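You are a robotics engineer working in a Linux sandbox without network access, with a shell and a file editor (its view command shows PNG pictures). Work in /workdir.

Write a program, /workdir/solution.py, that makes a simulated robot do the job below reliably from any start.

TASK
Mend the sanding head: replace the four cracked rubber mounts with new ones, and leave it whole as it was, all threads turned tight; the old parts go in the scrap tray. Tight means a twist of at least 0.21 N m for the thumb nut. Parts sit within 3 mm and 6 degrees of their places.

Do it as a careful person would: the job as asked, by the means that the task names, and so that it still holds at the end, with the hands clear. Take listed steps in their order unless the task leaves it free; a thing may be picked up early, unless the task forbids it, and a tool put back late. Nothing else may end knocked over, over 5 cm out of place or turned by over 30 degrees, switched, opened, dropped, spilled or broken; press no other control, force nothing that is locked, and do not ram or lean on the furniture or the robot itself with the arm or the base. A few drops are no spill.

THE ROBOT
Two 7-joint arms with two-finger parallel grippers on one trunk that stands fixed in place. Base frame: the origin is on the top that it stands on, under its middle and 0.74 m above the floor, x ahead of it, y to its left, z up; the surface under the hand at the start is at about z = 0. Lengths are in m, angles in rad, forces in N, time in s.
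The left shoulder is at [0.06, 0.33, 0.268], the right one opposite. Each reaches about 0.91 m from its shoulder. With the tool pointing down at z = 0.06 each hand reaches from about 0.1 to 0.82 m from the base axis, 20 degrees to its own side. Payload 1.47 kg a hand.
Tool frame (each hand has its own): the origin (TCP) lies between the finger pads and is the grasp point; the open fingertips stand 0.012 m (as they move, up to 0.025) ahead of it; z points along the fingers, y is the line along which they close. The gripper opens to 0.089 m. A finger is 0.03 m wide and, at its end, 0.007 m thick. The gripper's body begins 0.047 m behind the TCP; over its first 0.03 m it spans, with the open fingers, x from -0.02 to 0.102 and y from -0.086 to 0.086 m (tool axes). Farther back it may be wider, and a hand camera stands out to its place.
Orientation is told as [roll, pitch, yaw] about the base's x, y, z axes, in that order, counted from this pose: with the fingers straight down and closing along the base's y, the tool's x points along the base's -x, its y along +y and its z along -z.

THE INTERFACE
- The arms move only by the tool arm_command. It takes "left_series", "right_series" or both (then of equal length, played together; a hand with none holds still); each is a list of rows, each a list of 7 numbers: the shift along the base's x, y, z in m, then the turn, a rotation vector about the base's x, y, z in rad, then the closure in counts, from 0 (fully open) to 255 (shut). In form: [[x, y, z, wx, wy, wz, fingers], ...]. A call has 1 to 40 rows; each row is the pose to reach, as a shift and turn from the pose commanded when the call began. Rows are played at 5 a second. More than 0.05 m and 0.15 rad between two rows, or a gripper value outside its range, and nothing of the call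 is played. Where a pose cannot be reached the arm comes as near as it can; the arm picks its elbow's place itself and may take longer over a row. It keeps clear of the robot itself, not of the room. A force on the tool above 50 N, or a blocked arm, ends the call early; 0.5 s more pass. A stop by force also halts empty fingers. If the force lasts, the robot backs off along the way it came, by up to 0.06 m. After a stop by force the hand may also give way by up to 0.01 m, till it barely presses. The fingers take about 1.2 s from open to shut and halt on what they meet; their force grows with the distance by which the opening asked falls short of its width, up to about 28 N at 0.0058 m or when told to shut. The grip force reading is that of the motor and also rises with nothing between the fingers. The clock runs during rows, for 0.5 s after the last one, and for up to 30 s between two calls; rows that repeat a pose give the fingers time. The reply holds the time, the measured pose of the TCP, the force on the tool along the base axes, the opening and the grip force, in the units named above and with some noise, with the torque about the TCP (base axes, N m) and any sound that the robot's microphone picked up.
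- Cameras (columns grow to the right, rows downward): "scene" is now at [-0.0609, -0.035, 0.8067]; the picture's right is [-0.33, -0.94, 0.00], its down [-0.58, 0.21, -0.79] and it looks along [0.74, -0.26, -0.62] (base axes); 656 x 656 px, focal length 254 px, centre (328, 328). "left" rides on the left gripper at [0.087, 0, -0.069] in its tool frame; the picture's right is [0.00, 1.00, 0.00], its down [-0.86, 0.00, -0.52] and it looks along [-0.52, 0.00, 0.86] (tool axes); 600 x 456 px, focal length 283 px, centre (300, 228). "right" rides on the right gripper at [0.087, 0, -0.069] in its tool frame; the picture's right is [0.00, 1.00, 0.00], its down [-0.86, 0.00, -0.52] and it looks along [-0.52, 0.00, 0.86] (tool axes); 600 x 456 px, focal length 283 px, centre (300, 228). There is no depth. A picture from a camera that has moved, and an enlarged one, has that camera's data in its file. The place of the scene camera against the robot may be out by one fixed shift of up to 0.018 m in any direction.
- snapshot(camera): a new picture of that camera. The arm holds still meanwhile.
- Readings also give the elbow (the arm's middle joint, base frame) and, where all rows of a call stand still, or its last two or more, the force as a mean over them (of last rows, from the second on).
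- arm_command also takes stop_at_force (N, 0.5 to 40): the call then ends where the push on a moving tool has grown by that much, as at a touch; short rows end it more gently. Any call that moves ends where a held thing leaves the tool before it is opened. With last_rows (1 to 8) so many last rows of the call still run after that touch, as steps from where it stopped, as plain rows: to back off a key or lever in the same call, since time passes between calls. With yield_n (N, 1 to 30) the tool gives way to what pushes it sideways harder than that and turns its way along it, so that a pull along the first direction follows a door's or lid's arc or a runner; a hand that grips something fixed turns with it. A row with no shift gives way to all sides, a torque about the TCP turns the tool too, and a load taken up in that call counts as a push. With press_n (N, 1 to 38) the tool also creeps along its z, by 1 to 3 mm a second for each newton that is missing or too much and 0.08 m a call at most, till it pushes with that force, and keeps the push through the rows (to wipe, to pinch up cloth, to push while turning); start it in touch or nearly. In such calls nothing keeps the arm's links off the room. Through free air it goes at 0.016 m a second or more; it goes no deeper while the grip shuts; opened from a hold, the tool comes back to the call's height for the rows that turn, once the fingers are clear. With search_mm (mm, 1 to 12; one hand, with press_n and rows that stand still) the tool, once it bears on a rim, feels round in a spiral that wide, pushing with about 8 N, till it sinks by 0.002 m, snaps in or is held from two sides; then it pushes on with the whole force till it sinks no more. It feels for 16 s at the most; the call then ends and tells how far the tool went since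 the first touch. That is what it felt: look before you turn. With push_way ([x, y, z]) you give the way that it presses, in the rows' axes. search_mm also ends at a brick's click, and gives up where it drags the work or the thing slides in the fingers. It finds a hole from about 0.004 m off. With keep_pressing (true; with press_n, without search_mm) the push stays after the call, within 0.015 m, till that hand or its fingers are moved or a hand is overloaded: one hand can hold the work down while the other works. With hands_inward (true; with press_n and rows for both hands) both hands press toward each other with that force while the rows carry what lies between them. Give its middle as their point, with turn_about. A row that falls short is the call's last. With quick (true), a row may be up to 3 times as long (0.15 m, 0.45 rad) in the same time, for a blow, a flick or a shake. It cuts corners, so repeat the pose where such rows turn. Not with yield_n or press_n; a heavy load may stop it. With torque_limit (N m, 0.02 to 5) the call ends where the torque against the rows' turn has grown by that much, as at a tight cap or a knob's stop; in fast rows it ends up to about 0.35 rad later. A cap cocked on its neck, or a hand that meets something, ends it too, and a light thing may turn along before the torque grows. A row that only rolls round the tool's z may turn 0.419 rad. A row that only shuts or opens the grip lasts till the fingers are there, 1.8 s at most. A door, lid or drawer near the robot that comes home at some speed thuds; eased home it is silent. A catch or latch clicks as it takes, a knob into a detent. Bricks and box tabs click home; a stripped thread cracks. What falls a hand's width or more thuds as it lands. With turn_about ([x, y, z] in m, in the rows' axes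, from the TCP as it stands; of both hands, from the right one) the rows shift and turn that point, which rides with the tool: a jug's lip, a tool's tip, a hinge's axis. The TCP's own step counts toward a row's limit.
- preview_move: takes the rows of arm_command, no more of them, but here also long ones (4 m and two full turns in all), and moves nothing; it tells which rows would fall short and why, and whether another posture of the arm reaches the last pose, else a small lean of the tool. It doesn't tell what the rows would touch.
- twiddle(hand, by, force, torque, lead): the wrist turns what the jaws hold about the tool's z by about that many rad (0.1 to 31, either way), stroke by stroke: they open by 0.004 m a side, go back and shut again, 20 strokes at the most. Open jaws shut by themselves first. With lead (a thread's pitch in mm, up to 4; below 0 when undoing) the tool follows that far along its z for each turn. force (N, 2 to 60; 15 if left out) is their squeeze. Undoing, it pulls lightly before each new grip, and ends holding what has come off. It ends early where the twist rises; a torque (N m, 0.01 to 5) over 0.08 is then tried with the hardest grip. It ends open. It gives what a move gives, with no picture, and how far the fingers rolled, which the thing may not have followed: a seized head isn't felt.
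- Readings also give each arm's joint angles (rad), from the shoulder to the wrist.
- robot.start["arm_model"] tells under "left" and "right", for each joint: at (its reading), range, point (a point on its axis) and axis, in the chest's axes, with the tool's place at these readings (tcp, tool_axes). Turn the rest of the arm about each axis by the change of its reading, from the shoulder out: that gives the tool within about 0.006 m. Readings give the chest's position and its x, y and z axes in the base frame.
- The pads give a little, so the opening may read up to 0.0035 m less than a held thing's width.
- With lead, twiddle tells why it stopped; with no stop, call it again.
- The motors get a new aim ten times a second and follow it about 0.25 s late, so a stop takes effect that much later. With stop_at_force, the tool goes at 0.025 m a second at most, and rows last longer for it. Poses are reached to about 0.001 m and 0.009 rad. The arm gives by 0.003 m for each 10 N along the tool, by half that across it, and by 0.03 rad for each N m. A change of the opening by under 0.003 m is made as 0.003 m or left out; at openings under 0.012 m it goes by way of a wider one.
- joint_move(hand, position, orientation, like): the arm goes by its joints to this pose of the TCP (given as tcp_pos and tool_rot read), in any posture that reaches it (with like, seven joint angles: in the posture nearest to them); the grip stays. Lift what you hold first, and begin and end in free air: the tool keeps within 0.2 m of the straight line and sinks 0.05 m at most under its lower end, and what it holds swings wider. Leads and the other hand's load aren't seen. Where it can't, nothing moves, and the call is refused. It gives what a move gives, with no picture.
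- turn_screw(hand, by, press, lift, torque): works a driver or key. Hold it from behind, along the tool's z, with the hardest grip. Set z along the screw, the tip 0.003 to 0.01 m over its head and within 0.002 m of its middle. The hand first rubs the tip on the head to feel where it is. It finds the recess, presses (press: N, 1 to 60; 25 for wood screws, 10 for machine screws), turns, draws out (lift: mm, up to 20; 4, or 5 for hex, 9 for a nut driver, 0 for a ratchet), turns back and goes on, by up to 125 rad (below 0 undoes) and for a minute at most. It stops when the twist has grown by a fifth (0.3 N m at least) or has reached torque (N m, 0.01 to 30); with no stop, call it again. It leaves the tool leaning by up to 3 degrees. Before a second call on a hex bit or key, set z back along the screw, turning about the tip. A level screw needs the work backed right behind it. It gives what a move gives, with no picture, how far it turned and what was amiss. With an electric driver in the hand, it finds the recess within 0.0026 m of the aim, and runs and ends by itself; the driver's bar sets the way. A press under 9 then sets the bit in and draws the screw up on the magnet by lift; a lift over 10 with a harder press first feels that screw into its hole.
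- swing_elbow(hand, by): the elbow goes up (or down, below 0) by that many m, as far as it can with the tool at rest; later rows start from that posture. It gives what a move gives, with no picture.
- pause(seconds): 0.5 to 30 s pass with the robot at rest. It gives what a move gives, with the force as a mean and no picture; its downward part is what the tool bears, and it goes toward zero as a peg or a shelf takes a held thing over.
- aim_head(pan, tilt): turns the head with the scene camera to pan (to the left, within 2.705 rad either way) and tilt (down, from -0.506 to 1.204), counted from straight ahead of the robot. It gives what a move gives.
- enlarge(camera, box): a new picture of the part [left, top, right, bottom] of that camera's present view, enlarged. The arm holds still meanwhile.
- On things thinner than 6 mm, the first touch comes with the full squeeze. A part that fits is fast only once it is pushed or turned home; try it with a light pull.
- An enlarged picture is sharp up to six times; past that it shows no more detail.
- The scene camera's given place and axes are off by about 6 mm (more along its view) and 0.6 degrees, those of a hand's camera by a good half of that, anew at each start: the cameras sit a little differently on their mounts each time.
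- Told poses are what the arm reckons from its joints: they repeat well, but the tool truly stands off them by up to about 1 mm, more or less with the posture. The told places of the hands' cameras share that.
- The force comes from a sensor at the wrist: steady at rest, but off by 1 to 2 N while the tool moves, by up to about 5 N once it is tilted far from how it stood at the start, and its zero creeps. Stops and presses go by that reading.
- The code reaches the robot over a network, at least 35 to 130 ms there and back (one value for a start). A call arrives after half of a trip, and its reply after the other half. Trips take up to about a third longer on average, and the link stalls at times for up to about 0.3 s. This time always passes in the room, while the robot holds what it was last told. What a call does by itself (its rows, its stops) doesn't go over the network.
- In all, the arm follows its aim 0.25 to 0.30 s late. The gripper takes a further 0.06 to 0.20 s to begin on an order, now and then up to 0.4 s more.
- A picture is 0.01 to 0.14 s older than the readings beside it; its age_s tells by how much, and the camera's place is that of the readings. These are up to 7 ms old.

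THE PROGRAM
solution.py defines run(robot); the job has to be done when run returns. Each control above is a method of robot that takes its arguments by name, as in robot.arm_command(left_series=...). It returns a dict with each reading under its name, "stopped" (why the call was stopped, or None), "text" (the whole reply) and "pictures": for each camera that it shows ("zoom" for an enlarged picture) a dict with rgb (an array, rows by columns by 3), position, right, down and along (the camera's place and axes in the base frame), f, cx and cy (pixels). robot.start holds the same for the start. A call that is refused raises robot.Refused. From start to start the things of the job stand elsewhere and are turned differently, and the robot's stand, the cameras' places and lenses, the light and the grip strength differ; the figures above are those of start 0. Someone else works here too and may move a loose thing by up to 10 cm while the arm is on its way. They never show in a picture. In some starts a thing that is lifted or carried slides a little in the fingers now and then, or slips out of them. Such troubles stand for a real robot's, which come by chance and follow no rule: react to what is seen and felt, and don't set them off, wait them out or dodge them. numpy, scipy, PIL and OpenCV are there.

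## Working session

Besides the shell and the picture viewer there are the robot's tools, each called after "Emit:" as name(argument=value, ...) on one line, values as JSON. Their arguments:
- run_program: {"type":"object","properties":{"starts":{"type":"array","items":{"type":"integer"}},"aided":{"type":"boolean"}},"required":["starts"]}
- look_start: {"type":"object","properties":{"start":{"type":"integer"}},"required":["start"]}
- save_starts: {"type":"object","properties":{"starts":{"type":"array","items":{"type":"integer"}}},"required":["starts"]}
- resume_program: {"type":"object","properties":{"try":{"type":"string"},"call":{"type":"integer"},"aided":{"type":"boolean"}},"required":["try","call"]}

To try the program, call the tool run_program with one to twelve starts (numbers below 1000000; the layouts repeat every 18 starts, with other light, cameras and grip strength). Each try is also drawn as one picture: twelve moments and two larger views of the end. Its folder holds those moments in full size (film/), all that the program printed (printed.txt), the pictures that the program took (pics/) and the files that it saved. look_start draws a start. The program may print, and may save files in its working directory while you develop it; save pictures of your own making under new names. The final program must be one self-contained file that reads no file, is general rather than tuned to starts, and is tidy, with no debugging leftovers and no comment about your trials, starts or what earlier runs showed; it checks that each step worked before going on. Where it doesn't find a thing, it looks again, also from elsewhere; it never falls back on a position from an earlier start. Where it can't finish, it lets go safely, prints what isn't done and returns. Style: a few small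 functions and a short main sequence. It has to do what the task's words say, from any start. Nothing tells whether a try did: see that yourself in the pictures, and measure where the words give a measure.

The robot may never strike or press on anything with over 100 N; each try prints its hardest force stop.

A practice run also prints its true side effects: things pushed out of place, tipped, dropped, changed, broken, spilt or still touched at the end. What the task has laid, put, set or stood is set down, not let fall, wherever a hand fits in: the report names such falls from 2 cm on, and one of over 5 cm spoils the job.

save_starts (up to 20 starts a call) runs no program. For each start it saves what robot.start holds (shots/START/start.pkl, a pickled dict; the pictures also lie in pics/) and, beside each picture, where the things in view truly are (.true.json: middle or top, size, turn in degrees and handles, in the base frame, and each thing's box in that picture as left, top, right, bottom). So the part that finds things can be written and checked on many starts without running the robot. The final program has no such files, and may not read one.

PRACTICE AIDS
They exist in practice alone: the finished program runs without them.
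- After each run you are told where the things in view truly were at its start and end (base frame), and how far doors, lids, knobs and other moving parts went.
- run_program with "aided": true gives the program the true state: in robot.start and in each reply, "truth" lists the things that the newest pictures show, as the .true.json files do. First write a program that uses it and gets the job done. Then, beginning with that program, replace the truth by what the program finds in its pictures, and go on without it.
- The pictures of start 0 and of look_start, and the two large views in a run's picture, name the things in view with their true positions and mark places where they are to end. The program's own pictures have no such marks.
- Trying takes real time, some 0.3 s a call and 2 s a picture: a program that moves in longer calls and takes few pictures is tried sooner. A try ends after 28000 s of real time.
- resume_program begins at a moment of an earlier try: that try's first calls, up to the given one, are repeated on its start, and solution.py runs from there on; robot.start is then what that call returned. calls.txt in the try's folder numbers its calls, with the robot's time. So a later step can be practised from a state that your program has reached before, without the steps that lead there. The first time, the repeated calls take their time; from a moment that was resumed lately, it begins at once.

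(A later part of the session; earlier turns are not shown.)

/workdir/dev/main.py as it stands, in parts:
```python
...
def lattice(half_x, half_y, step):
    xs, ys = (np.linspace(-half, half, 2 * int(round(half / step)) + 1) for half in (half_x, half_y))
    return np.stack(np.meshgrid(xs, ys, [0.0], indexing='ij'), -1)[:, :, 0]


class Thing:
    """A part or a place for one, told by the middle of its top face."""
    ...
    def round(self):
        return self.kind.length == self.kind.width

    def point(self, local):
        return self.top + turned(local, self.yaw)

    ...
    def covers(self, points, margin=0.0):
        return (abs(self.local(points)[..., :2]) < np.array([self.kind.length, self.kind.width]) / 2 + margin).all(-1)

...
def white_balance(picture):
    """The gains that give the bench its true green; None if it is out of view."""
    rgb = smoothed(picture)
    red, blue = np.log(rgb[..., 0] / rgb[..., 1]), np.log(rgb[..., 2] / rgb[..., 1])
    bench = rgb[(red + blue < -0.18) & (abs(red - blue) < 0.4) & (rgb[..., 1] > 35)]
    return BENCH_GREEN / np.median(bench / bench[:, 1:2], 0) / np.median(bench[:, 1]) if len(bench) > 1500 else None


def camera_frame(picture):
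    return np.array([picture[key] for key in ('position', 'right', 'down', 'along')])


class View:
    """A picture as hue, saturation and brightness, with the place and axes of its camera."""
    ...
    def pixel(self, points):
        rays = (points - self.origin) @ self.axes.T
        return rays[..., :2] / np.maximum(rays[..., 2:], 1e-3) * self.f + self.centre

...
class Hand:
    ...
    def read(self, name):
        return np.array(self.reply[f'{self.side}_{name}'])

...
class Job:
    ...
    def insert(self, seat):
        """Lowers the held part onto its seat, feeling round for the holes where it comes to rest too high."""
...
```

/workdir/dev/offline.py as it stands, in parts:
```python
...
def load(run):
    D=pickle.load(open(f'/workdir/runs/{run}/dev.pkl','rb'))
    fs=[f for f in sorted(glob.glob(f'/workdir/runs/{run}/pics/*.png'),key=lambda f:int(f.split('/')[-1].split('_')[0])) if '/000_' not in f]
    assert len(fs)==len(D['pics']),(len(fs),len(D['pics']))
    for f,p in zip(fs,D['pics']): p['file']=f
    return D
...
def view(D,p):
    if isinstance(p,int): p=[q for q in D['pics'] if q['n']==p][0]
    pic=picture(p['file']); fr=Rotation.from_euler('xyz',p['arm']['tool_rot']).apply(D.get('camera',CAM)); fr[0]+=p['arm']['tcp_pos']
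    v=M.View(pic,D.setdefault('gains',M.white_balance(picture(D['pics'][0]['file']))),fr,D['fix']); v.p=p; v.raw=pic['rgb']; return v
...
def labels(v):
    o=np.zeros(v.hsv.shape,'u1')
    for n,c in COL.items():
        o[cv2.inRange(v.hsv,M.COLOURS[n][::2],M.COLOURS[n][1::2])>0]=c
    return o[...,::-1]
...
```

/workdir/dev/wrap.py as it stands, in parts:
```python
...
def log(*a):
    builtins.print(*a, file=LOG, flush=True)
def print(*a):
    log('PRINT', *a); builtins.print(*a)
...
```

```bash
cd /workdir; cat mont.py; cat dev/offline.py; ls runs/025_start57/pics | grep png | tr '\n' ' '; echo; ls runs/025_start58/pics | grep png | tr '\n' ' '; ls shots | tr '\n' ' '; du -sh runs
```

```text
import sys,cv2,numpy as np,os
out=sys.argv[1]; n=int(sys.argv[2]); sc=float(sys.argv[3]); fs=sys.argv[4:]
ims=[]
for f in fs:
    i=cv2.imread(f)
    i=cv2.resize(i,None,fx=sc,fy=sc,interpolation=cv2.INTER_AREA if sc<1 else cv2.INTER_CUBIC)
    p=f.split('/')
    cv2.putText(i,(p[-3] if len(p)>2 else '')+' '+p[-1][:-4],(3,12),0,0.4,(0,255,255),1)
    ims.append(i)
H=max(i.shape[0] for i in ims);W=max(i.shape[1] for i in ims)
rows=(len(ims)+n-1)//n
M=np.zeros((rows*H,n*W,3),np.uint8)
for k,i in enumerate(ims): M[k//n*H:k//n*H+i.shape[0],k%n*W:k%n*W+i.shape[1]]=i
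cv2.imwrite(out,M)
import sys,pickle,glob,json,re,cv2,numpy as np
np.set_printoptions(precision=2,suppress=True,linewidth=200)
def load(run):
    D=pickle.load(open(f'/workdir/runs/{run}/dev.pkl','rb'))
    fs=[f for f in sorted(glob.glob(f'/workdir/runs/{run}/pics/*.png'),key=lambda f:int(f.split('/')[-1].split('_')[0])) if '/000_' not in f]
    assert len(fs)==len(D['pics']),(len(fs),len(D['pics']))
    for f,p in zip(fs,D['pics']): p['file']=f
    return D
def picture(f):
    j=json.load(open(f[:-4]+'.json')); j['rgb']=cv2.imread(f)[...,::-1].copy()
    return j
sys.path.insert(0,'/workdir/dev')
import main as M
from scipy.spatial.transform import Rotation
def view(D,p):
    if isinstance(p,int): p=[q for q in D['pics'] if q['n']==p][0]
    pic=picture(p['file']); fr=Rotation.from_euler('xyz',p['arm']['tool_rot']).apply(D.get('camera',CAM)); fr[0]+=p['arm']['tcp_pos']
    v=M.View(pic,D.setdefault('gains',M.white_balance(picture(D['pics'][0]['file']))),fr,D['fix']); v.p=p; v.raw=pic['rgb']; return v
CAM=np.array([[-0.087,0,0.0693],[0,1,0],[0.856,0,0.517],[0.517,0,-0.856]])
COL=dict(green=(0,110,0),slate=(120,120,190),neutral=(200,200,200),warm=(200,220,200),glare=(255,255,255),salmon=(250,150,140),red=(255,0,0),wood=(220,190,90),rubber=(255,120,0),brass=(255,255,0),black=(0,255,255))
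def labels(v):
    o=np.zeros(v.hsv.shape,'u1')
    for n,c in COL.items():
        o[cv2.inRange(v.hsv,M.COLOURS[n][::2],M.COLOURS[n][1::2])>0]=c
    return o[...,::-1]
def truth(v,name): return [t for t in v.p['truth'] or [] if name in t['name'] and 'centre' in t]
000_left.png 000_right.png 000_scene.png 009_left.png 016_left.png 020_left.png 023_left.png 028_left.png 033_left.png 039_left.png 043_left.png 051_zoom.png 056_zoom.png 064_zoom.png 075_left.png 081_left.png 085_left.png 091_left.png 095_left.png 103_zoom.png 222_zoom.png 234_zoom.png 247_zoom.png 259_zoom.png 270_zoom.png 283_zoom.png 296_zoom.png 309_zoom.png 316_zoom.png 321_zoom.png 325_zoom.png 328_zoom.png 333_zoom.png 336_zoom.png 368_zoom.png 372_zoom.png 377_zoom.png 386_left.png 391_left.png 394_left.png 399_left.png 403_left.png 411_zoom.png 415_zoom.png 418_zoom.png 422_zoom.png 425_zoom.png 429_zoom.png 437_left.png 443_left.png 446_left.png 451_left.png 454_left.png 462_zoom.png 466_zoom.png 470_zoom.png 473_zoom.png 477_zoom.png 480_zoom.png 484_left.png 
000_left.png 000_right.png 000_scene.png 006_right.png 009_right.png 013_right.png 017_right.png 020_right.png 024_right.png 027_right.png 031_right.png 035_zoom.png 038_zoom.png 042_zoom.png 048_right.png 051_right.png 055_right.png 059_right.png 062_right.png 066_zoom.png 167_zoom.png 178_zoom.png 188_zoom.png 199_zoom.png 210_zoom.png 220_zoom.png 231_zoom.png 242_zoom.png 245_zoom.png 248_zoom.png 273_zoom.png 276_zoom.png 303_zoom.png 306_zoom.png 316_zoom.png 319_zoom.png 330_zoom.png 333_zoom.png 343_zoom.png 346_zoom.png 357_zoom.png 360_zoom.png 370_zoom.png 373_zoom.png 382_right.png 0 1 10 11 12 13 14 15 16 17 2 3 4 5 6 7 8 9 1.5G	runs
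```

```bash
cd /workdir; python3 - <<'P'
from PIL import Image
import glob
fs=sorted(glob.glob('runs/025_start61/pics/*.png'))
ims=[Image.open(f).convert('RGB').resize((600,456)) for f in fs]
W=Image.new('RGB',(1800,456*3))
for i,m in enumerate(ims): W.paste(m,(600*(i%3),456*(i//3)))
W.save('/tmp/m.png'); print(fs)
P
```

```text
['runs/025_start61/pics/000_left.png', 'runs/025_start61/pics/000_right.png', 'runs/025_start61/pics/000_scene.png', 'runs/025_start61/pics/009_left.png', 'runs/025_start61/pics/014_left.png', 'runs/025_start61/pics/019_left.png', 'runs/025_start61/pics/024_left.png', 'runs/025_start61/pics/026_left.png']
```

View /tmp/m.png

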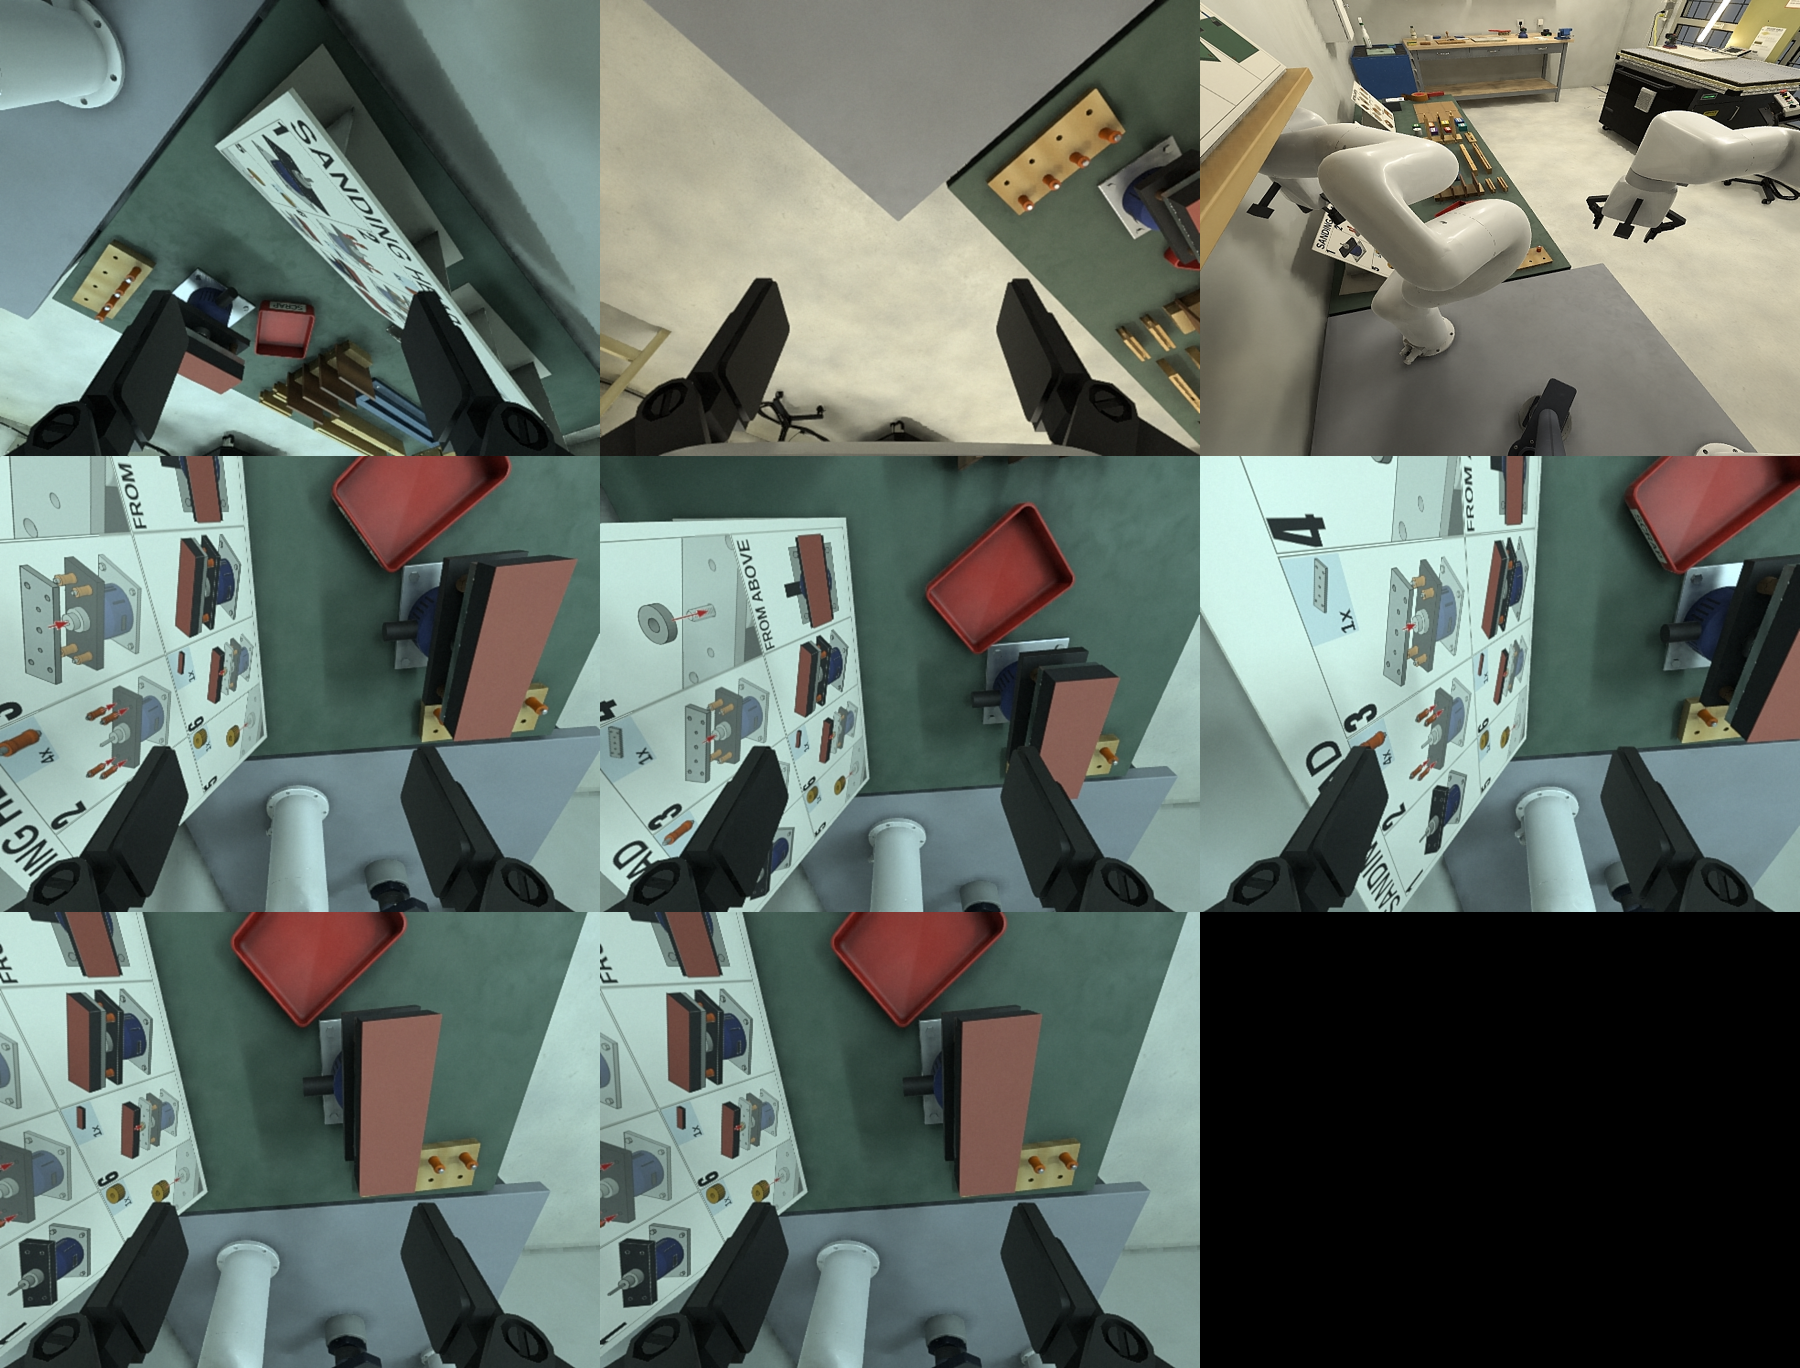

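```bash
cd /workdir; python3 - <<'P'
import sys; sys.path.insert(0,'dev')
from offline import *
rows=[]
for run,ns in (('025_start57',None),('025_start58',None)):
    D=load(run); print(run,D['gains'],[p['n'] for p in D['pics']])
def pair(run,n):
    D=load(run); p=min(D['pics'],key=lambda p:abs(p['n']-n)); v=view(D,p)
    return np.hstack([cv2.resize(v.raw[...,::-1],(450,342)),cv2.resize(labels(v),(450,342))])
M_=np.vstack([np.hstack([pair('025_start57',8),pair('025_start57',53)]),np.hstack([pair('025_start57',283),pair('025_start57',337)]),np.hstack([pair('025_start58',8),pair('025_start58',35)]),np.hstack([pair('025_start58',274),pair('025_start58',246)])])
cv2.imwrite('/tmp/m.png',M_)
P
```

```text
025_start57 [0.01 0.01 0.01] [8, 13, 16, 19, 23, 27, 32, 35, 42, 46, 53, 62, 67, 70, 75, 78, 85, 190, 201, 213, 224, 235, 247, 260, 272, 279, 283, 287, 290, 295, 298, 328, 332, 337, 346, 351, 354, 359, 362, 370, 374, 377, 381, 384, 388, 396, 401, 404, 409, 412, 420, 424, 428, 431, 435, 438, 441]
025_start58 [0.01 0.01 0.01] [5, 8, 11, 14, 17, 20, 23, 26, 29, 32, 35, 40, 43, 46, 49, 52, 55, 143, 153, 163, 173, 183, 193, 203, 213, 216, 219, 243, 246, 271, 274, 284, 287, 297, 300, 310, 313, 323, 326, 336, 339, 347]
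```

View /tmp/m.png

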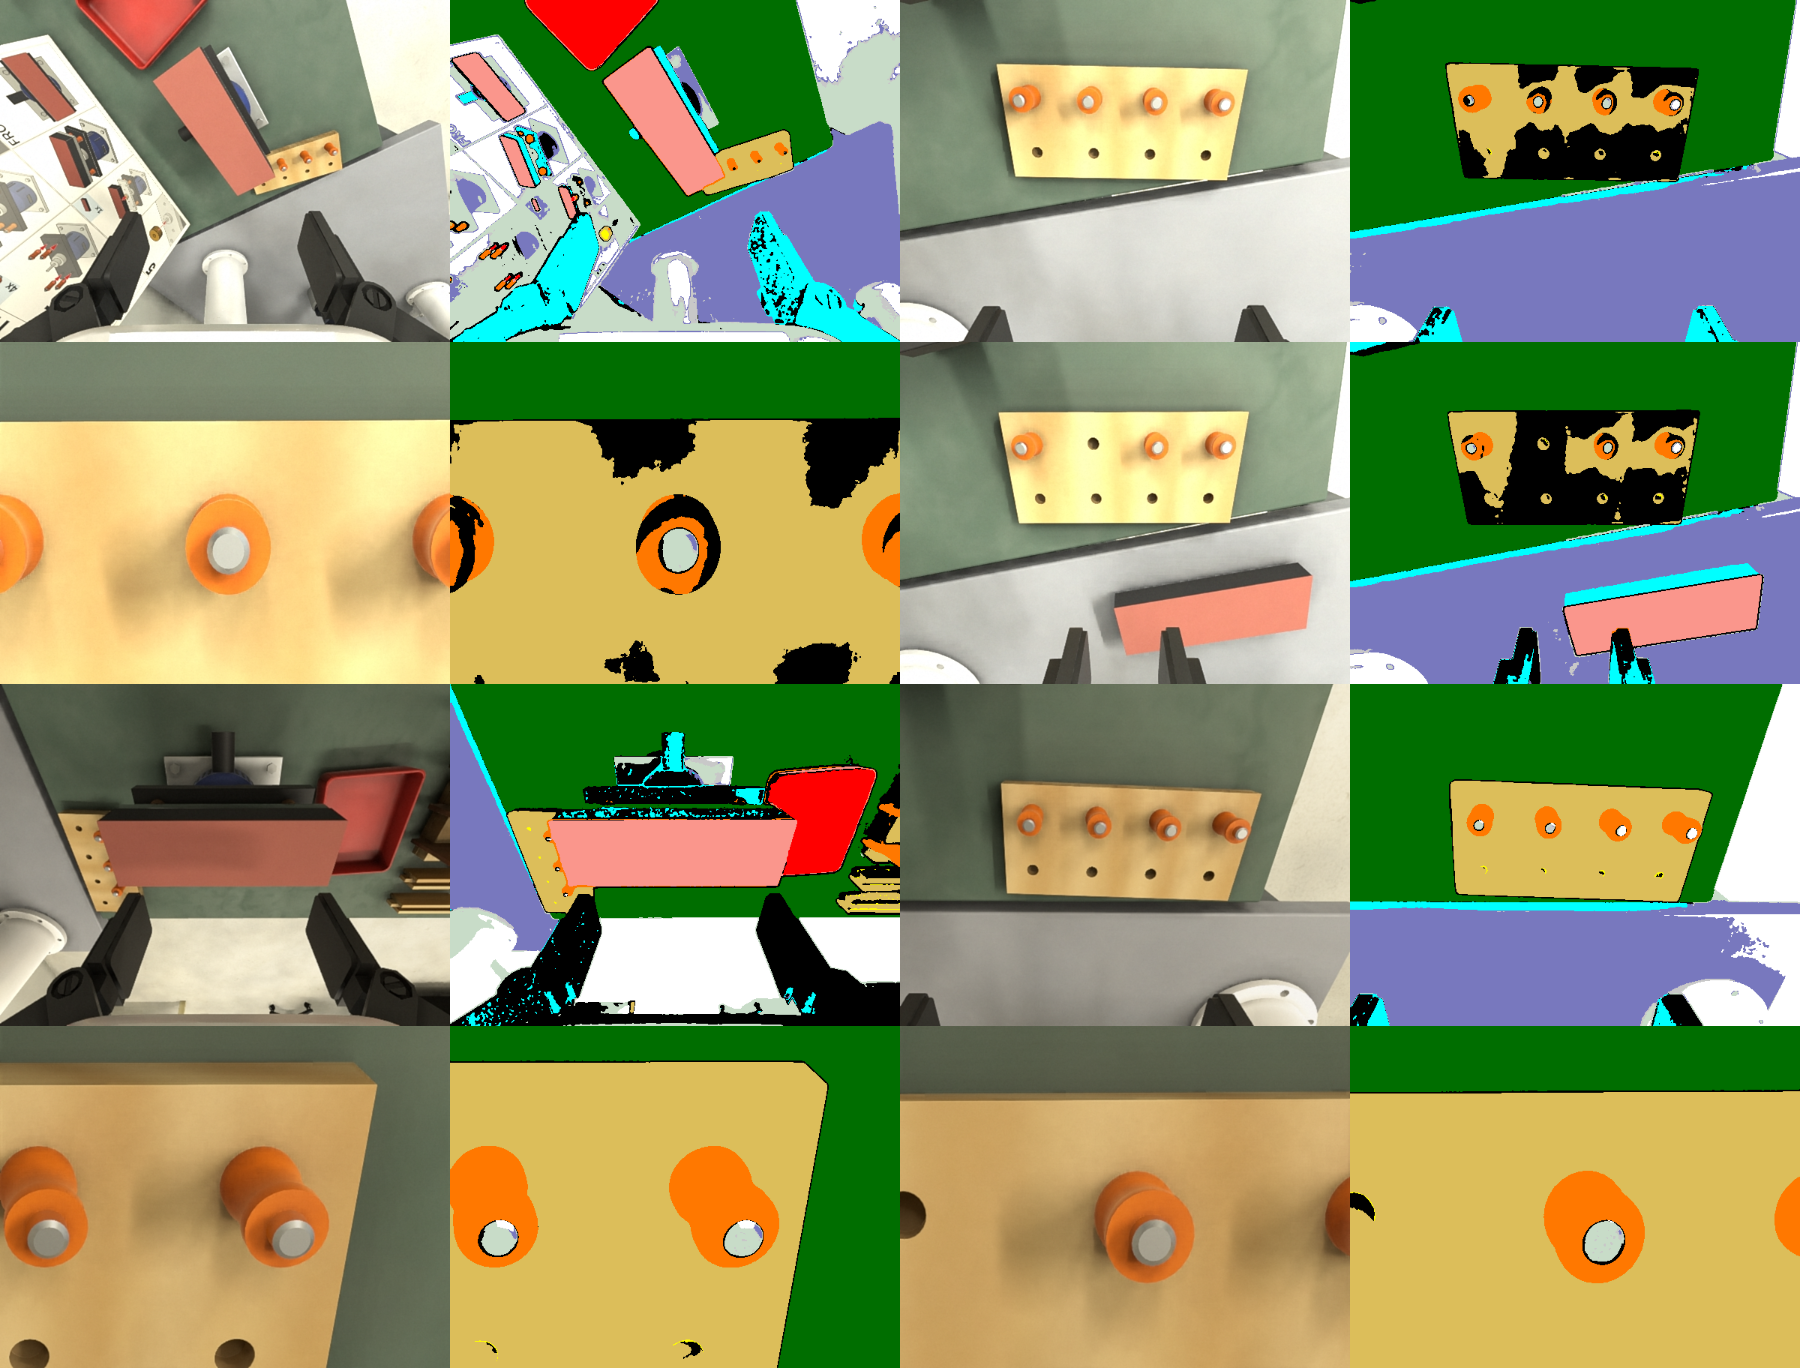

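Emit:
save_starts(starts=[100,101,102,103,104,105,106,107,108,109,110,111,112,113,114,115,116,117,118,119])

```text
shots/100: start.pkl, pics/000_scene.true.json, pics/000_right.true.json, pics/000_left.true.json
shots/101: start.pkl, pics/000_scene.true.json, pics/000_right.true.json, pics/000_left.true.json
shots/102: start.pkl, pics/000_scene.true.json, pics/000_right.true.json, pics/000_left.true.json
shots/103: start.pkl, pics/000_scene.true.json, pics/000_right.true.json, pics/000_left.true.json
shots/104: start.pkl, pics/000_scene.true.json, pics/000_right.true.json, pics/000_left.true.json
shots/105: start.pkl, pics/000_scene.true.json, pics/000_right.true.json, pics/000_left.true.json
shots/106: start.pkl, pics/000_scene.true.json, pics/000_right.true.json, pics/000_left.true.json
shots/107: start.pkl, pics/000_scene.true.json, pics/000_right.true.json, pics/000_left.true.json
shots/108: start.pkl, pics/000_scene.true.json, pics/000_right.true.json, pics/000_left.true.json
shots/109: start.pkl, pics/000_scene.true.json, pics/000_right.true.json, pics/000_left.true.json
shots/110: start.pkl, pics/000_scene.true.json, pics/000_right.true.json, pics/000_left.true.json
shots/111: start.pkl, pics/000_scene.true.json, pics/000_right.true.json, pics/000_left.true.json
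shots/112: start.pkl, pics/000_scene.true.json, pics/000_right.true.json, pics/000_left.true.json
shots/113: start.pkl, pics/000_scene.true.json, pics/000_right.true.json, pics/000_left.true.json
shots/114: start.pkl, pics/000_scene.true.json, pics/000_right.true.json, pics/000_left.true.json
shots/115: start.pkl, pics/000_scene.true.json, pics/000_right.true.json, pics/000_left.true.json
shots/116: start.pkl, pics/000_scene.true.json, pics/000_right.true.json, pics/000_left.true.json
shots/117: start.pkl, pics/000_scene.true.json, pics/000_right.true.json, pics/000_left.true.json
shots/118: start.pkl, pics/000_scene.true.json, pics/000_right.true.json, pics/000_left.true.json
shots/119: start.pkl, pics/000_scene.true.json, pics/000_right.true.json, pics/000_left.true.json
```

```bash
cd /workdir; cat colstat.py | head -50; ls shots/0 shots/0/pics; head -c 900 shots/0/pics/000_left.true.json
```

```text
import pickle,json,cv2,numpy as np
np.set_printoptions(precision=2,suppress=True,linewidth=220)
def px(p,P):
    d=np.array(P)-p['position']; z=d@p['along']; return p['cx']+p['f']*(d@p['right'])/z,p['cy']+p['f']*(d@p['down'])/z
def col(p,P,r=1):
    u,v=px(p,P); u=int(u);v=int(v)
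    if not(3<u<596 and 3<v<452): return np.array([0,0,0.])
    return np.median(p['rgb'][v-r:v+r+1,u-r:u+r+1].reshape(-1,3),0)
f=lambda c:'%3d %3d %3d'%tuple(c)
print('            pad      |   green   |   grey    |  floor    |  tray     | block     | mount     | leaflet')
for s in (0,1,4,5,7,8):
    D=pickle.load(open(f'runs/008_start{s}/survey.pkl','rb')); H,Y=D['H'],D['Y']
    U=np.array([np.cos(Y),np.sin(Y),0]);V=np.array([-np.sin(Y),np.cos(Y),0]);Z=np.array([0,0,1])
    T={t['name']:np.array(t['centre']) for d in D['data'] for t in d['truth'] if 'centre' in t}
    for k in (2,4,6):
        p=D['data'][k]['pic']
        print(s,k,' | '.join(f(col(p,P)) for P in (H+.141*Z+.03*U,H-.07*U-.21*V,H-.3*U-0.1*V,H-.3*V,T['scrap tray'],T['spares block']+[0,0,.008],T['new rubber mount'],T['leaflet']-0.05*V-0.07*Z)))
for s in range(18):
    d=pickle.load(open(f'shots/{s}/start.pkl','rb')); o=''
    for c in ('scene','left','right'):
        im=d['pictures'][c]['rgb'].astype(float); r,g,b=im.transpose(2,0,1)
        m=(g>1.08*r)&(g>1.03*b)&(g<140)&(g>35)
        o+=f'{c} {m.mean():.2f} {f(np.median(im[m],0)) if m.any() else ""}  | '
    print(s,o)
shots/0:
pics
start.pkl

shots/0/pics:
000_left.json
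000_left.png
000_left.true.json
000_right.json
000_right.png
000_right.true.json
000_scene.json
000_scene.png
000_scene.true.json
{"time_s": 0.0, "things": [{"name": "new rubber mount", "centre": [0.39, -0.343, 0.028], "size": [0.016, 0.016, 0.036], "yaw": -35.0, "tilt": 0, "foot_top_z": [0.01, 0.046], "box": [0, 66, 31, 84]}, {"name": "new rubber mount", "centre": [0.416, -0.307, 0.028], "size": [0.016, 0.016, 0.036], "yaw": -35.0, "tilt": 0, "foot_top_z": [0.01, 0.046], "box": [43, 93, 75, 111]}, {"name": "new rubber mount", "centre": [0.442, -0.27, 0.028], "size": [0.016, 0.016, 0.036], "yaw": -35.0, "tilt": 0, "foot_top_z": [0.01, 0.046], "box": [87, 117, 115, 136]}, {"name": "new rubber mount", "centre": [0.469, -0.233, 0.028], "size": [0.016, 0.016, 0.036], "yaw": -35.0, "tilt": 0, "foot_top_z": [0.01, 0.046], "box": [128, 140, 152, 159]}, {"name": "pad plate", "centre": [0.506, -0.414, 0.109], "size": [0.17, 0.058, 0.01], "yaw": -45.0, "tilt": 0, "foot_top_z": [0.104, 0.114]}, {"name": "sanding pad", "centre
```

Emit:
save_starts(starts=[120,121,122,123,124,125,126,127,128,129,130,131,132,133,134,135,136,137,138,139])

```text
shots/120: start.pkl, pics/000_scene.true.json, pics/000_right.true.json, pics/000_left.true.json
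shots/121: start.pkl, pics/000_scene.true.json, pics/000_right.true.json, pics/000_left.true.json
shots/122: start.pkl, pics/000_scene.true.json, pics/000_right.true.json, pics/000_left.true.json
shots/123: start.pkl, pics/000_scene.true.json, pics/000_right.true.json, pics/000_left.true.json
shots/124: start.pkl, pics/000_scene.true.json, pics/000_right.true.json, pics/000_left.true.json
shots/125: start.pkl, pics/000_scene.true.json, pics/000_right.true.json, pics/000_left.true.json
shots/126: start.pkl, pics/000_scene.true.json, pics/000_right.true.json, pics/000_left.true.json
shots/127: start.pkl, pics/000_scene.true.json, pics/000_right.true.json, pics/000_left.true.json
shots/128: start.pkl, pics/000_scene.true.json, pics/000_right.true.json, pics/000_left.true.json
shots/129: start.pkl, pics/000_scene.true.json, pics/000_right.true.json, pics/000_left.true.json
shots/130: start.pkl, pics/000_scene.true.json, pics/000_right.true.json, pics/000_left.true.json
shots/131: start.pkl, pics/000_scene.true.json, pics/000_right.true.json, pics/000_left.true.json
shots/132: start.pkl, pics/000_scene.true.json, pics/000_right.true.json, pics/000_left.true.json
shots/133: start.pkl, pics/000_scene.true.json, pics/000_right.true.json, pics/000_left.true.json
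shots/134: start.pkl, pics/000_scene.true.json, pics/000_right.true.json, pics/000_left.true.json
shots/135: start.pkl, pics/000_scene.true.json, pics/000_right.true.json, pics/000_left.true.json
shots/136: start.pkl, pics/000_scene.true.json, pics/000_right.true.json, pics/000_left.true.json
shots/137: start.pkl, pics/000_scene.true.json, pics/000_right.true.json, pics/000_left.true.json
shots/138: start.pkl, pics/000_scene.true.json, pics/000_right.true.json, pics/000_left.true.json
shots/139: start.pkl, pics/000_scene.true.json, pics/000_right.true.json, pics/000_left.true.json
```

Emit:
save_starts(starts=[140,141,142,143,144,145,146,147,148,149,150,151,152,153,154,155,156,157,158,159])

```text
shots/140: start.pkl, pics/000_scene.true.json, pics/000_right.true.json, pics/000_left.true.json
shots/141: start.pkl, pics/000_scene.true.json, pics/000_right.true.json, pics/000_left.true.json
shots/142: start.pkl, pics/000_scene.true.json, pics/000_right.true.json, pics/000_left.true.json
shots/143: start.pkl, pics/000_scene.true.json, pics/000_right.true.json, pics/000_left.true.json
shots/144: start.pkl, pics/000_scene.true.json, pics/000_right.true.json, pics/000_left.true.json
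shots/145: start.pkl, pics/000_scene.true.json, pics/000_right.true.json, pics/000_left.true.json
shots/146: start.pkl, pics/000_scene.true.json, pics/000_right.true.json, pics/000_left.true.json
shots/147: start.pkl, pics/000_scene.true.json, pics/000_right.true.json, pics/000_left.true.json
shots/148: start.pkl, pics/000_scene.true.json, pics/000_right.true.json, pics/000_left.true.json
shots/149: start.pkl, pics/000_scene.true.json, pics/000_right.true.json, pics/000_left.true.json
shots/150: start.pkl, pics/000_scene.true.json, pics/000_right.true.json, pics/000_left.true.json
shots/151: start.pkl, pics/000_scene.true.json, pics/000_right.true.json, pics/000_left.true.json
shots/152: start.pkl, pics/000_scene.true.json, pics/000_right.true.json, pics/000_left.true.json
shots/153: start.pkl, pics/000_scene.true.json, pics/000_right.true.json, pics/000_left.true.json
shots/154: start.pkl, pics/000_scene.true.json, pics/000_right.true.json, pics/000_left.true.json
shots/155: start.pkl, pics/000_scene.true.json, pics/000_right.true.json, pics/000_left.true.json
shots/156: start.pkl, pics/000_scene.true.json, pics/000_right.true.json, pics/000_left.true.json
shots/157: start.pkl, pics/000_scene.true.json, pics/000_right.true.json, pics/000_left.true.json
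shots/158: start.pkl, pics/000_scene.true.json, pics/000_right.true.json, pics/000_left.true.json
shots/159: start.pkl, pics/000_scene.true.json, pics/000_right.true.json, pics/000_left.true.json
```

Emit:
save_starts(starts=[160,161,162,163,164,165,166,167,168,169,170,171,172,173,174,175,176,177,178,179])

```text
shots/160: start.pkl, pics/000_scene.true.json, pics/000_right.true.json, pics/000_left.true.json
shots/161: start.pkl, pics/000_scene.true.json, pics/000_right.true.json, pics/000_left.true.json
shots/162: start.pkl, pics/000_scene.true.json, pics/000_right.true.json, pics/000_left.true.json
shots/163: start.pkl, pics/000_scene.true.json, pics/000_right.true.json, pics/000_left.true.json
shots/164: start.pkl, pics/000_scene.true.json, pics/000_right.true.json, pics/000_left.true.json
shots/165: start.pkl, pics/000_scene.true.json, pics/000_right.true.json, pics/000_left.true.json
shots/166: start.pkl, pics/000_scene.true.json, pics/000_right.true.json, pics/000_left.true.json
shots/167: start.pkl, pics/000_scene.true.json, pics/000_right.true.json, pics/000_left.true.json
shots/168: start.pkl, pics/000_scene.true.json, pics/000_right.true.json, pics/000_left.true.json
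shots/169: start.pkl, pics/000_scene.true.json, pics/000_right.true.json, pics/000_left.true.json
shots/170: start.pkl, pics/000_scene.true.json, pics/000_right.true.json, pics/000_left.true.json
shots/171: start.pkl, pics/000_scene.true.json, pics/000_right.true.json, pics/000_left.true.json
shots/172: start.pkl, pics/000_scene.true.json, pics/000_right.true.json, pics/000_left.true.json
shots/173: start.pkl, pics/000_scene.true.json, pics/000_right.true.json, pics/000_left.true.json
shots/174: start.pkl, pics/000_scene.true.json, pics/000_right.true.json, pics/000_left.true.json
shots/175: start.pkl, pics/000_scene.true.json, pics/000_right.true.json, pics/000_left.true.json
shots/176: start.pkl, pics/000_scene.true.json, pics/000_right.true.json, pics/000_left.true.json
shots/177: start.pkl, pics/000_scene.true.json, pics/000_right.true.json, pics/000_left.true.json
shots/178: start.pkl, pics/000_scene.true.json, pics/000_right.true.json, pics/000_left.true.json
shots/179: start.pkl, pics/000_scene.true.json, pics/000_right.true.json, pics/000_left.true.json
```

Emit:
save_starts(starts=[180,181,182,183,184,185,186,187,188,189,190,191,192,193,194,195,196,197,198,199])

```text
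shots/180: start.pkl, pics/000_scene.true.json, pics/000_right.true.json, pics/000_left.true.json
shots/181: start.pkl, pics/000_scene.true.json, pics/000_right.true.json, pics/000_left.true.json
shots/182: start.pkl, pics/000_scene.true.json, pics/000_right.true.json, pics/000_left.true.json
shots/183: start.pkl, pics/000_scene.true.json, pics/000_right.true.json, pics/000_left.true.json
shots/184: start.pkl, pics/000_scene.true.json, pics/000_right.true.json, pics/000_left.true.json
shots/185: start.pkl, pics/000_scene.true.json, pics/000_right.true.json, pics/000_left.true.json
shots/186: start.pkl, pics/000_scene.true.json, pics/000_right.true.json, pics/000_left.true.json
shots/187: start.pkl, pics/000_scene.true.json, pics/000_right.true.json, pics/000_left.true.json
shots/188: start.pkl, pics/000_scene.true.json, pics/000_right.true.json, pics/000_left.true.json
shots/189: start.pkl, pics/000_scene.true.json, pics/000_right.true.json, pics/000_left.true.json
shots/190: start.pkl, pics/000_scene.true.json, pics/000_right.true.json, pics/000_left.true.json
shots/191: start.pkl, pics/000_scene.true.json, pics/000_right.true.json, pics/000_left.true.json
shots/192: start.pkl, pics/000_scene.true.json, pics/000_right.true.json, pics/000_left.true.json
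shots/193: start.pkl, pics/000_scene.true.json, pics/000_right.true.json, pics/000_left.true.json
shots/194: start.pkl, pics/000_scene.true.json, pics/000_right.true.json, pics/000_left.true.json
shots/195: start.pkl, pics/000_scene.true.json, pics/000_right.true.json, pics/000_left.true.json
shots/196: start.pkl, pics/000_scene.true.json, pics/000_right.true.json, pics/000_left.true.json
shots/197: start.pkl, pics/000_scene.true.json, pics/000_right.true.json, pics/000_left.true.json
shots/198: start.pkl, pics/000_scene.true.json, pics/000_right.true.json, pics/000_left.true.json
shots/199: start.pkl, pics/000_scene.true.json, pics/000_right.true.json, pics/000_left.true.json
```

```bash
cd /workdir; python3 - <<'P'
import cv2,numpy as np
M=np.zeros((10*137,10*180,3),'u1')
for k,s in enumerate(range(100,150)):
    for j,c in enumerate(('left','right')):
        i=cv2.resize(cv2.imread(f'shots/{s}/pics/000_{c}.png'),(180,137),interpolation=cv2.INTER_AREA)
        cv2.putText(i,f'{s}{c[0]}',(3,12),0,0.4,(0,255,255),1)
        n=2*k+j; M[n//10*137:n//10*137+137,n%10*180:n%10*180+180]=i
cv2.imwrite('/tmp/m.png',M)
P
```

```text
(no output)
```

View /tmp/m.png

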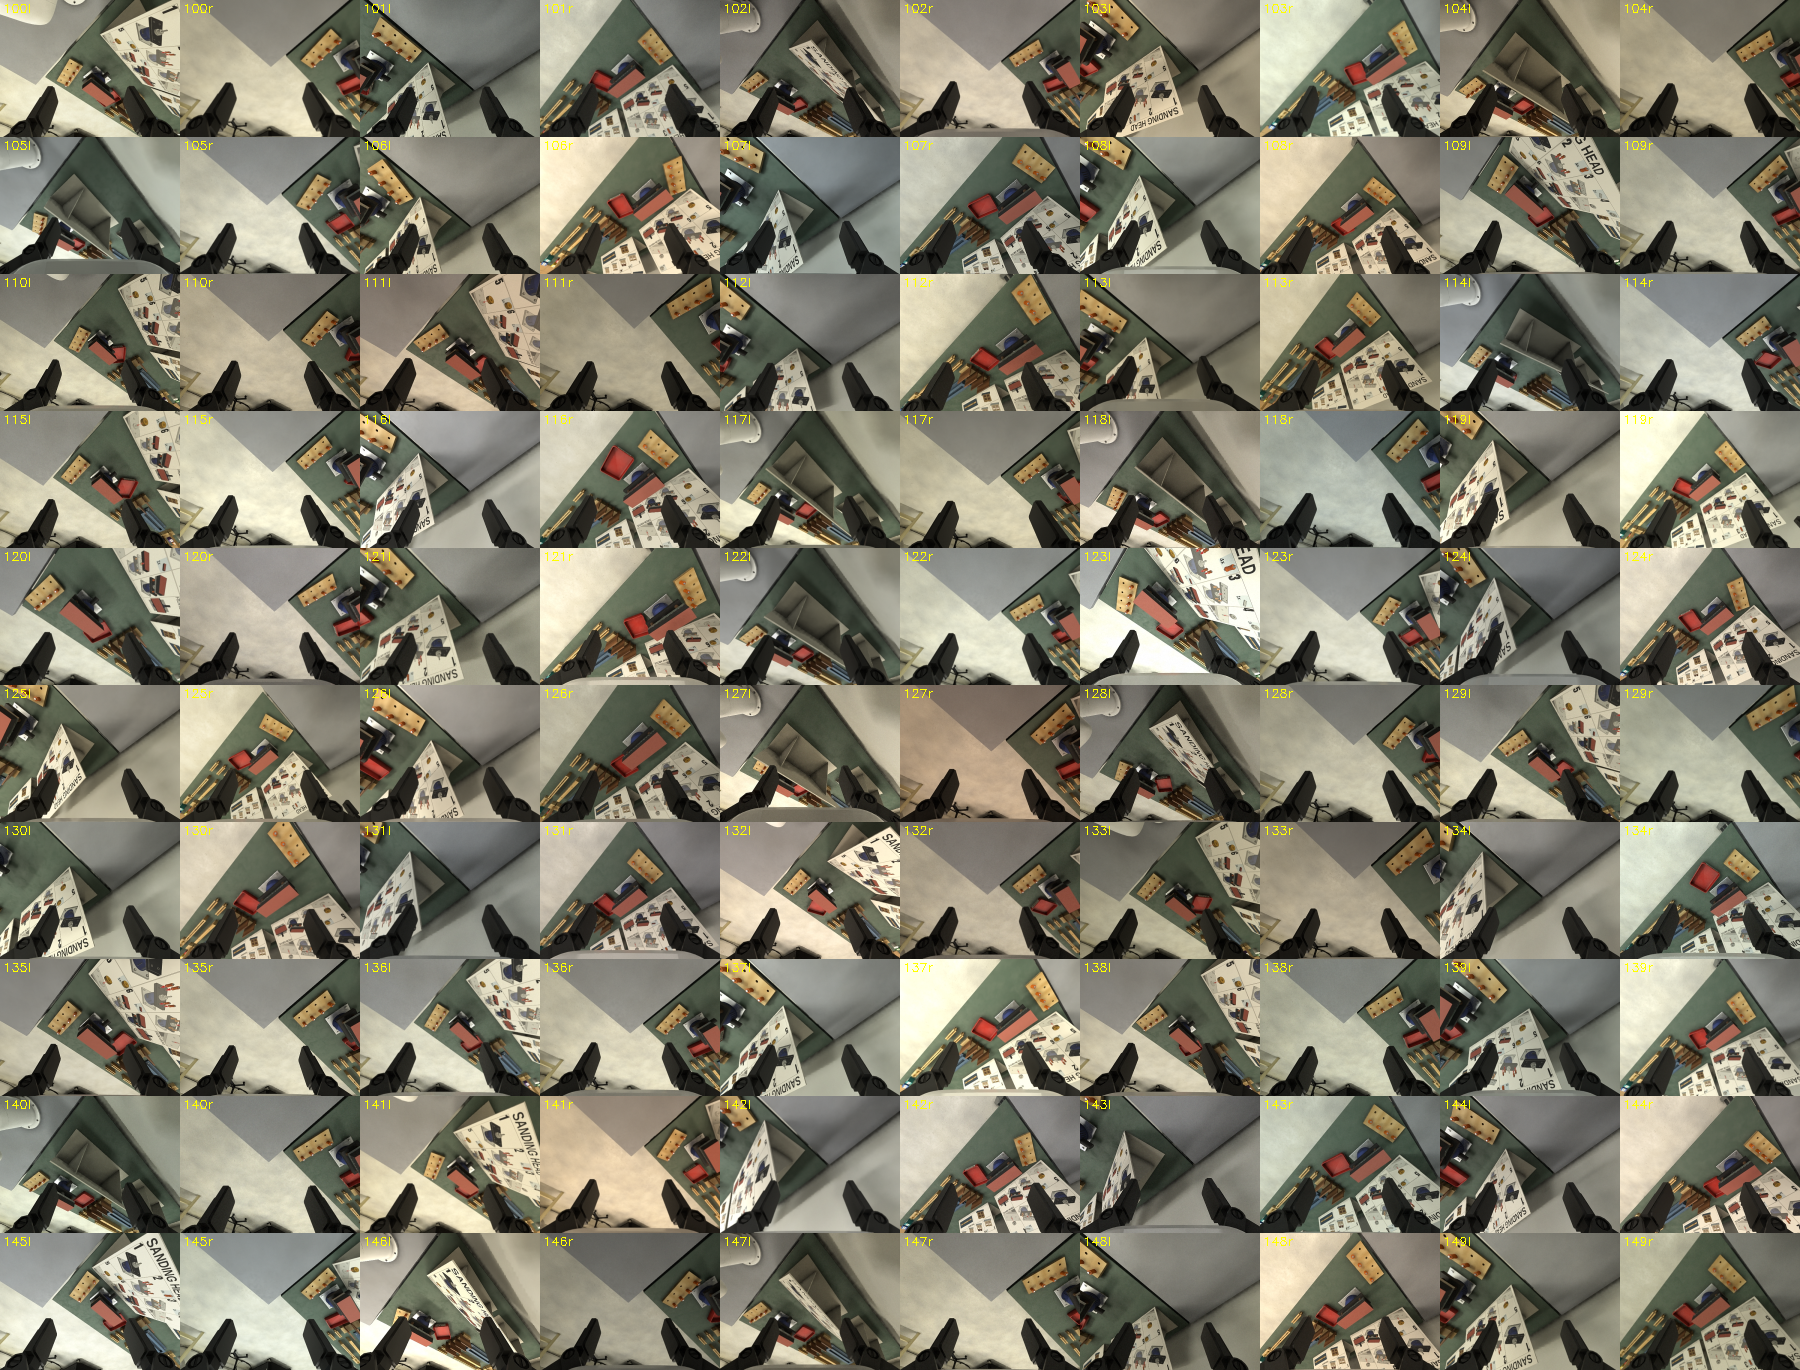

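```bash
cd /workdir; cat > dev/shotstat.py <<'P'
import sys,pickle,json,glob,cv2,numpy as np
sys.path.insert(0,'/workdir/dev'); import main as M
np.set_printoptions(precision=3,suppress=True,linewidth=220)
def things(s):
    T=[]
    for c in ('left','right','scene'): T+=json.load(open(f'/workdir/shots/{s}/pics/000_{c}.true.json'))['things']
    return T
LAY={}
def layout(s):
    k=s%18
    if k not in LAY:
        T=[t for q in [k]+list(range(100,200)) if q%18==k for t in things(q) if 'centre' in t]
        g=lambda n:[t for t in T if n in t['name']][0]
        pad=g('sanding pad'); H=M.Thing(M.PAD,[*pad['centre'][:2],.141],np.sign(pad['centre'][1])*np.pi/4)
        b=g('spares block'); t=g('scrap tray')
        LAY[k]=dict(head=H,block=M.Thing(M.BLOCK,[*b['centre'][:2],.016],np.radians(b['yaw'])),tray=M.Thing(M.TRAY,[*t['centre'][:2],.004],np.radians(t['yaw'])))
    return LAY[k]
def start(s): return pickle.load(open(f'/workdir/shots/{s}/start.pkl','rb'))
def mode(v,pts,sel=None):
    px=v.pixel(pts.reshape(-1,3)); ok=(px>2).all(1)&(px<np.array(v.rgb.shape[1::-1])-3).all(1)
    if ok.sum()<10: return None
    c=v.rgb[px[ok,1].astype(int),px[ok,0].astype(int)]
    if sel is not None: c=c[sel(c)]
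    return np.median(c,0) if len(c)>=10 else None
def chroma(c): return np.log(c[...,[0,2]]/c[...,1:2])
def measure(s,cam):
    p=start(s)['pictures'][cam]; v=M.View(p,1,M.camera_frame(p)); L=layout(s); H=L['head']
    pts=H.point(M.lattice(.17,.15,.005)+[0,-.03,0])*M.FLAT
    def greenest(c):
        k=chroma(c).sum(1); k[c[:,1]<30]=9
        return abs(k-np.percentile(k[k<9],25))<.06 if (k<9).sum()>50 else k<-9
    return dict(bench=mode(v,pts[~L['block'].covers(pts,.01)&~L['tray'].covers(pts,.01)],greenest),
      pad=mode(v,H.point(M.lattice(.07,.015,.005)),lambda c:c[:,0]>1.2*c[:,1]),
      block=mode(v,L['block'].point(M.lattice(.07,.03,.005)),lambda c:c[:,0]>1.3*c[:,2]),
      top=mode(v,H.point(M.lattice(.05,.1,.01)+[-.33,-.03,0])*M.FLAT))
if __name__=='__main__':
    R={(s,c):measure(s,c) for s in [*range(18),*range(100,200)] for c in('left','right')}
    pickle.dump(R,open('/tmp/shotstat.pkl','wb'))
    q=lambda a:np.percentile(a,[0,2,10,50,90,98,100],axis=0).T
    B=np.array([r['bench'] for r in R.values() if r['bench'] is not None]); print(len(B),'bench G',q(B[:,1])); print(q(chroma(B)))
    for n in('pad','block','top'):
        X=np.array([np.r_[chroma(r[n])-chroma(r['bench'])+chroma(M.BENCH_GREEN),r[n][1]/r['bench'][1],r[n].max()] for r in R.values() if r['bench'] is not None and r[n] is not None]); print(n,len(X)); print(q(X))
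    err={}
    for (s,c),r in R.items():
        g=M.white_balance(start(s)['pictures'][c])
        if r['bench'] is not None: err[s,c]=(np.abs(chroma(r['bench']*g)-chroma(M.BENCH_GREEN)).max(),(r['bench']*g)[1]) if g is not None else (9,0)
    print('wb err',q(np.array(list(err.values())))); print([(k,np.round(e,2).tolist()) for k,e in err.items() if e[0]>.04])
P
python3 dev/shotstat.py
```

```text
Traceback (most recent call last):
  File "/workdir/dev/shotstat.py", line 37, in <module>
    R={(s,c):measure(s,c) for s in [*range(18),*range(100,200)] for c in('left','right')}
             ~~~~~~~^^^^^
  File "/workdir/dev/shotstat.py", line 27, in measure
    p=start(s)['pictures'][cam]; v=M.View(p,1,M.camera_frame(p)); L=layout(s); H=L['head']
                                                                    ~~~~~~^^^
  File "/workdir/dev/shotstat.py", line 15, in layout
    b=g('spares block'); t=g('scrap tray')
                           ~^^^^^^^^^^^^^^
  File "/workdir/dev/shotstat.py", line 13, in <lambda>
    g=lambda n:[t for t in T if n in t['name']][0]
               ~~~~~~~~~~~~~~~~~~~~~~~~~~~~~~~~^^^
IndexError: list index out of range
```

```bash
cd /workdir; python3 - <<'P'
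import re
s=open('dev/shotstat.py').read()
s=s.replace("b=g('spares block'); t=g('scrap tray')","b=g('spares block'); t=([t for t in T if 'scrap tray' in t['name']] or [dict(centre=[9,9],yaw=0)])[0]")
open('dev/shotstat.py','w').write(s)
P
python3 dev/shotstat.py
```

```text
236 bench G [ 68.171  75.342  84.221  97.211 111.652 124.922 129.862]
[[-0.219 -0.177 -0.14  -0.089 -0.047  0.019  0.077]
 [-0.289 -0.263 -0.237 -0.191 -0.139 -0.116 -0.093]]
pad 151
[[  0.329   0.343   0.449   0.486   0.506   0.516   0.519]
 [ -0.139  -0.135  -0.132  -0.12   -0.112  -0.104  -0.093]
 [  0.835   0.89    0.928   0.99    1.112   1.416   1.448]
 [128.725 140.393 147.965 167.943 190.947 208.694 226.552]]
block 224
[[ -0.066   0.012   0.122   0.163   0.197   0.222   0.35 ]
 [ -0.455  -0.398  -0.388  -0.355  -0.324  -0.278  -0.128]
 [  0.944   1.186   1.242   1.443   1.684   1.985   2.267]
 [119.307 134.993 147.798 172.773 201.054 221.208 250.366]]
top 206
[[ -0.163  -0.155  -0.044  -0.023  -0.007  -0.001   0.006]
 [  0.004   0.013   0.02    0.029   0.04    0.051   0.061]
 [  1.169   1.246   1.287   1.401   1.616   1.954   2.055]
 [101.45  110.241 123.461 142.743 163.897 179.977 200.917]]
wb err [[0.    0.001 0.002 0.007 0.021 0.128 0.145]
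 [0.929 0.958 0.987 1.039 1.178 1.408 1.495]]
[((1, 'left'), [0.14, 1.05]), ((104, 'left'), [0.13, 1.36]), ((105, 'left'), [0.14, 1.02]), ((122, 'left'), [0.1, 1.44]), ((127, 'left'), [0.14, 1.03]), ((159, 'left'), [0.13, 1.16]), ((163, 'left'), [0.14, 1.0]), ((195, 'left'), [0.13, 1.05])]
```

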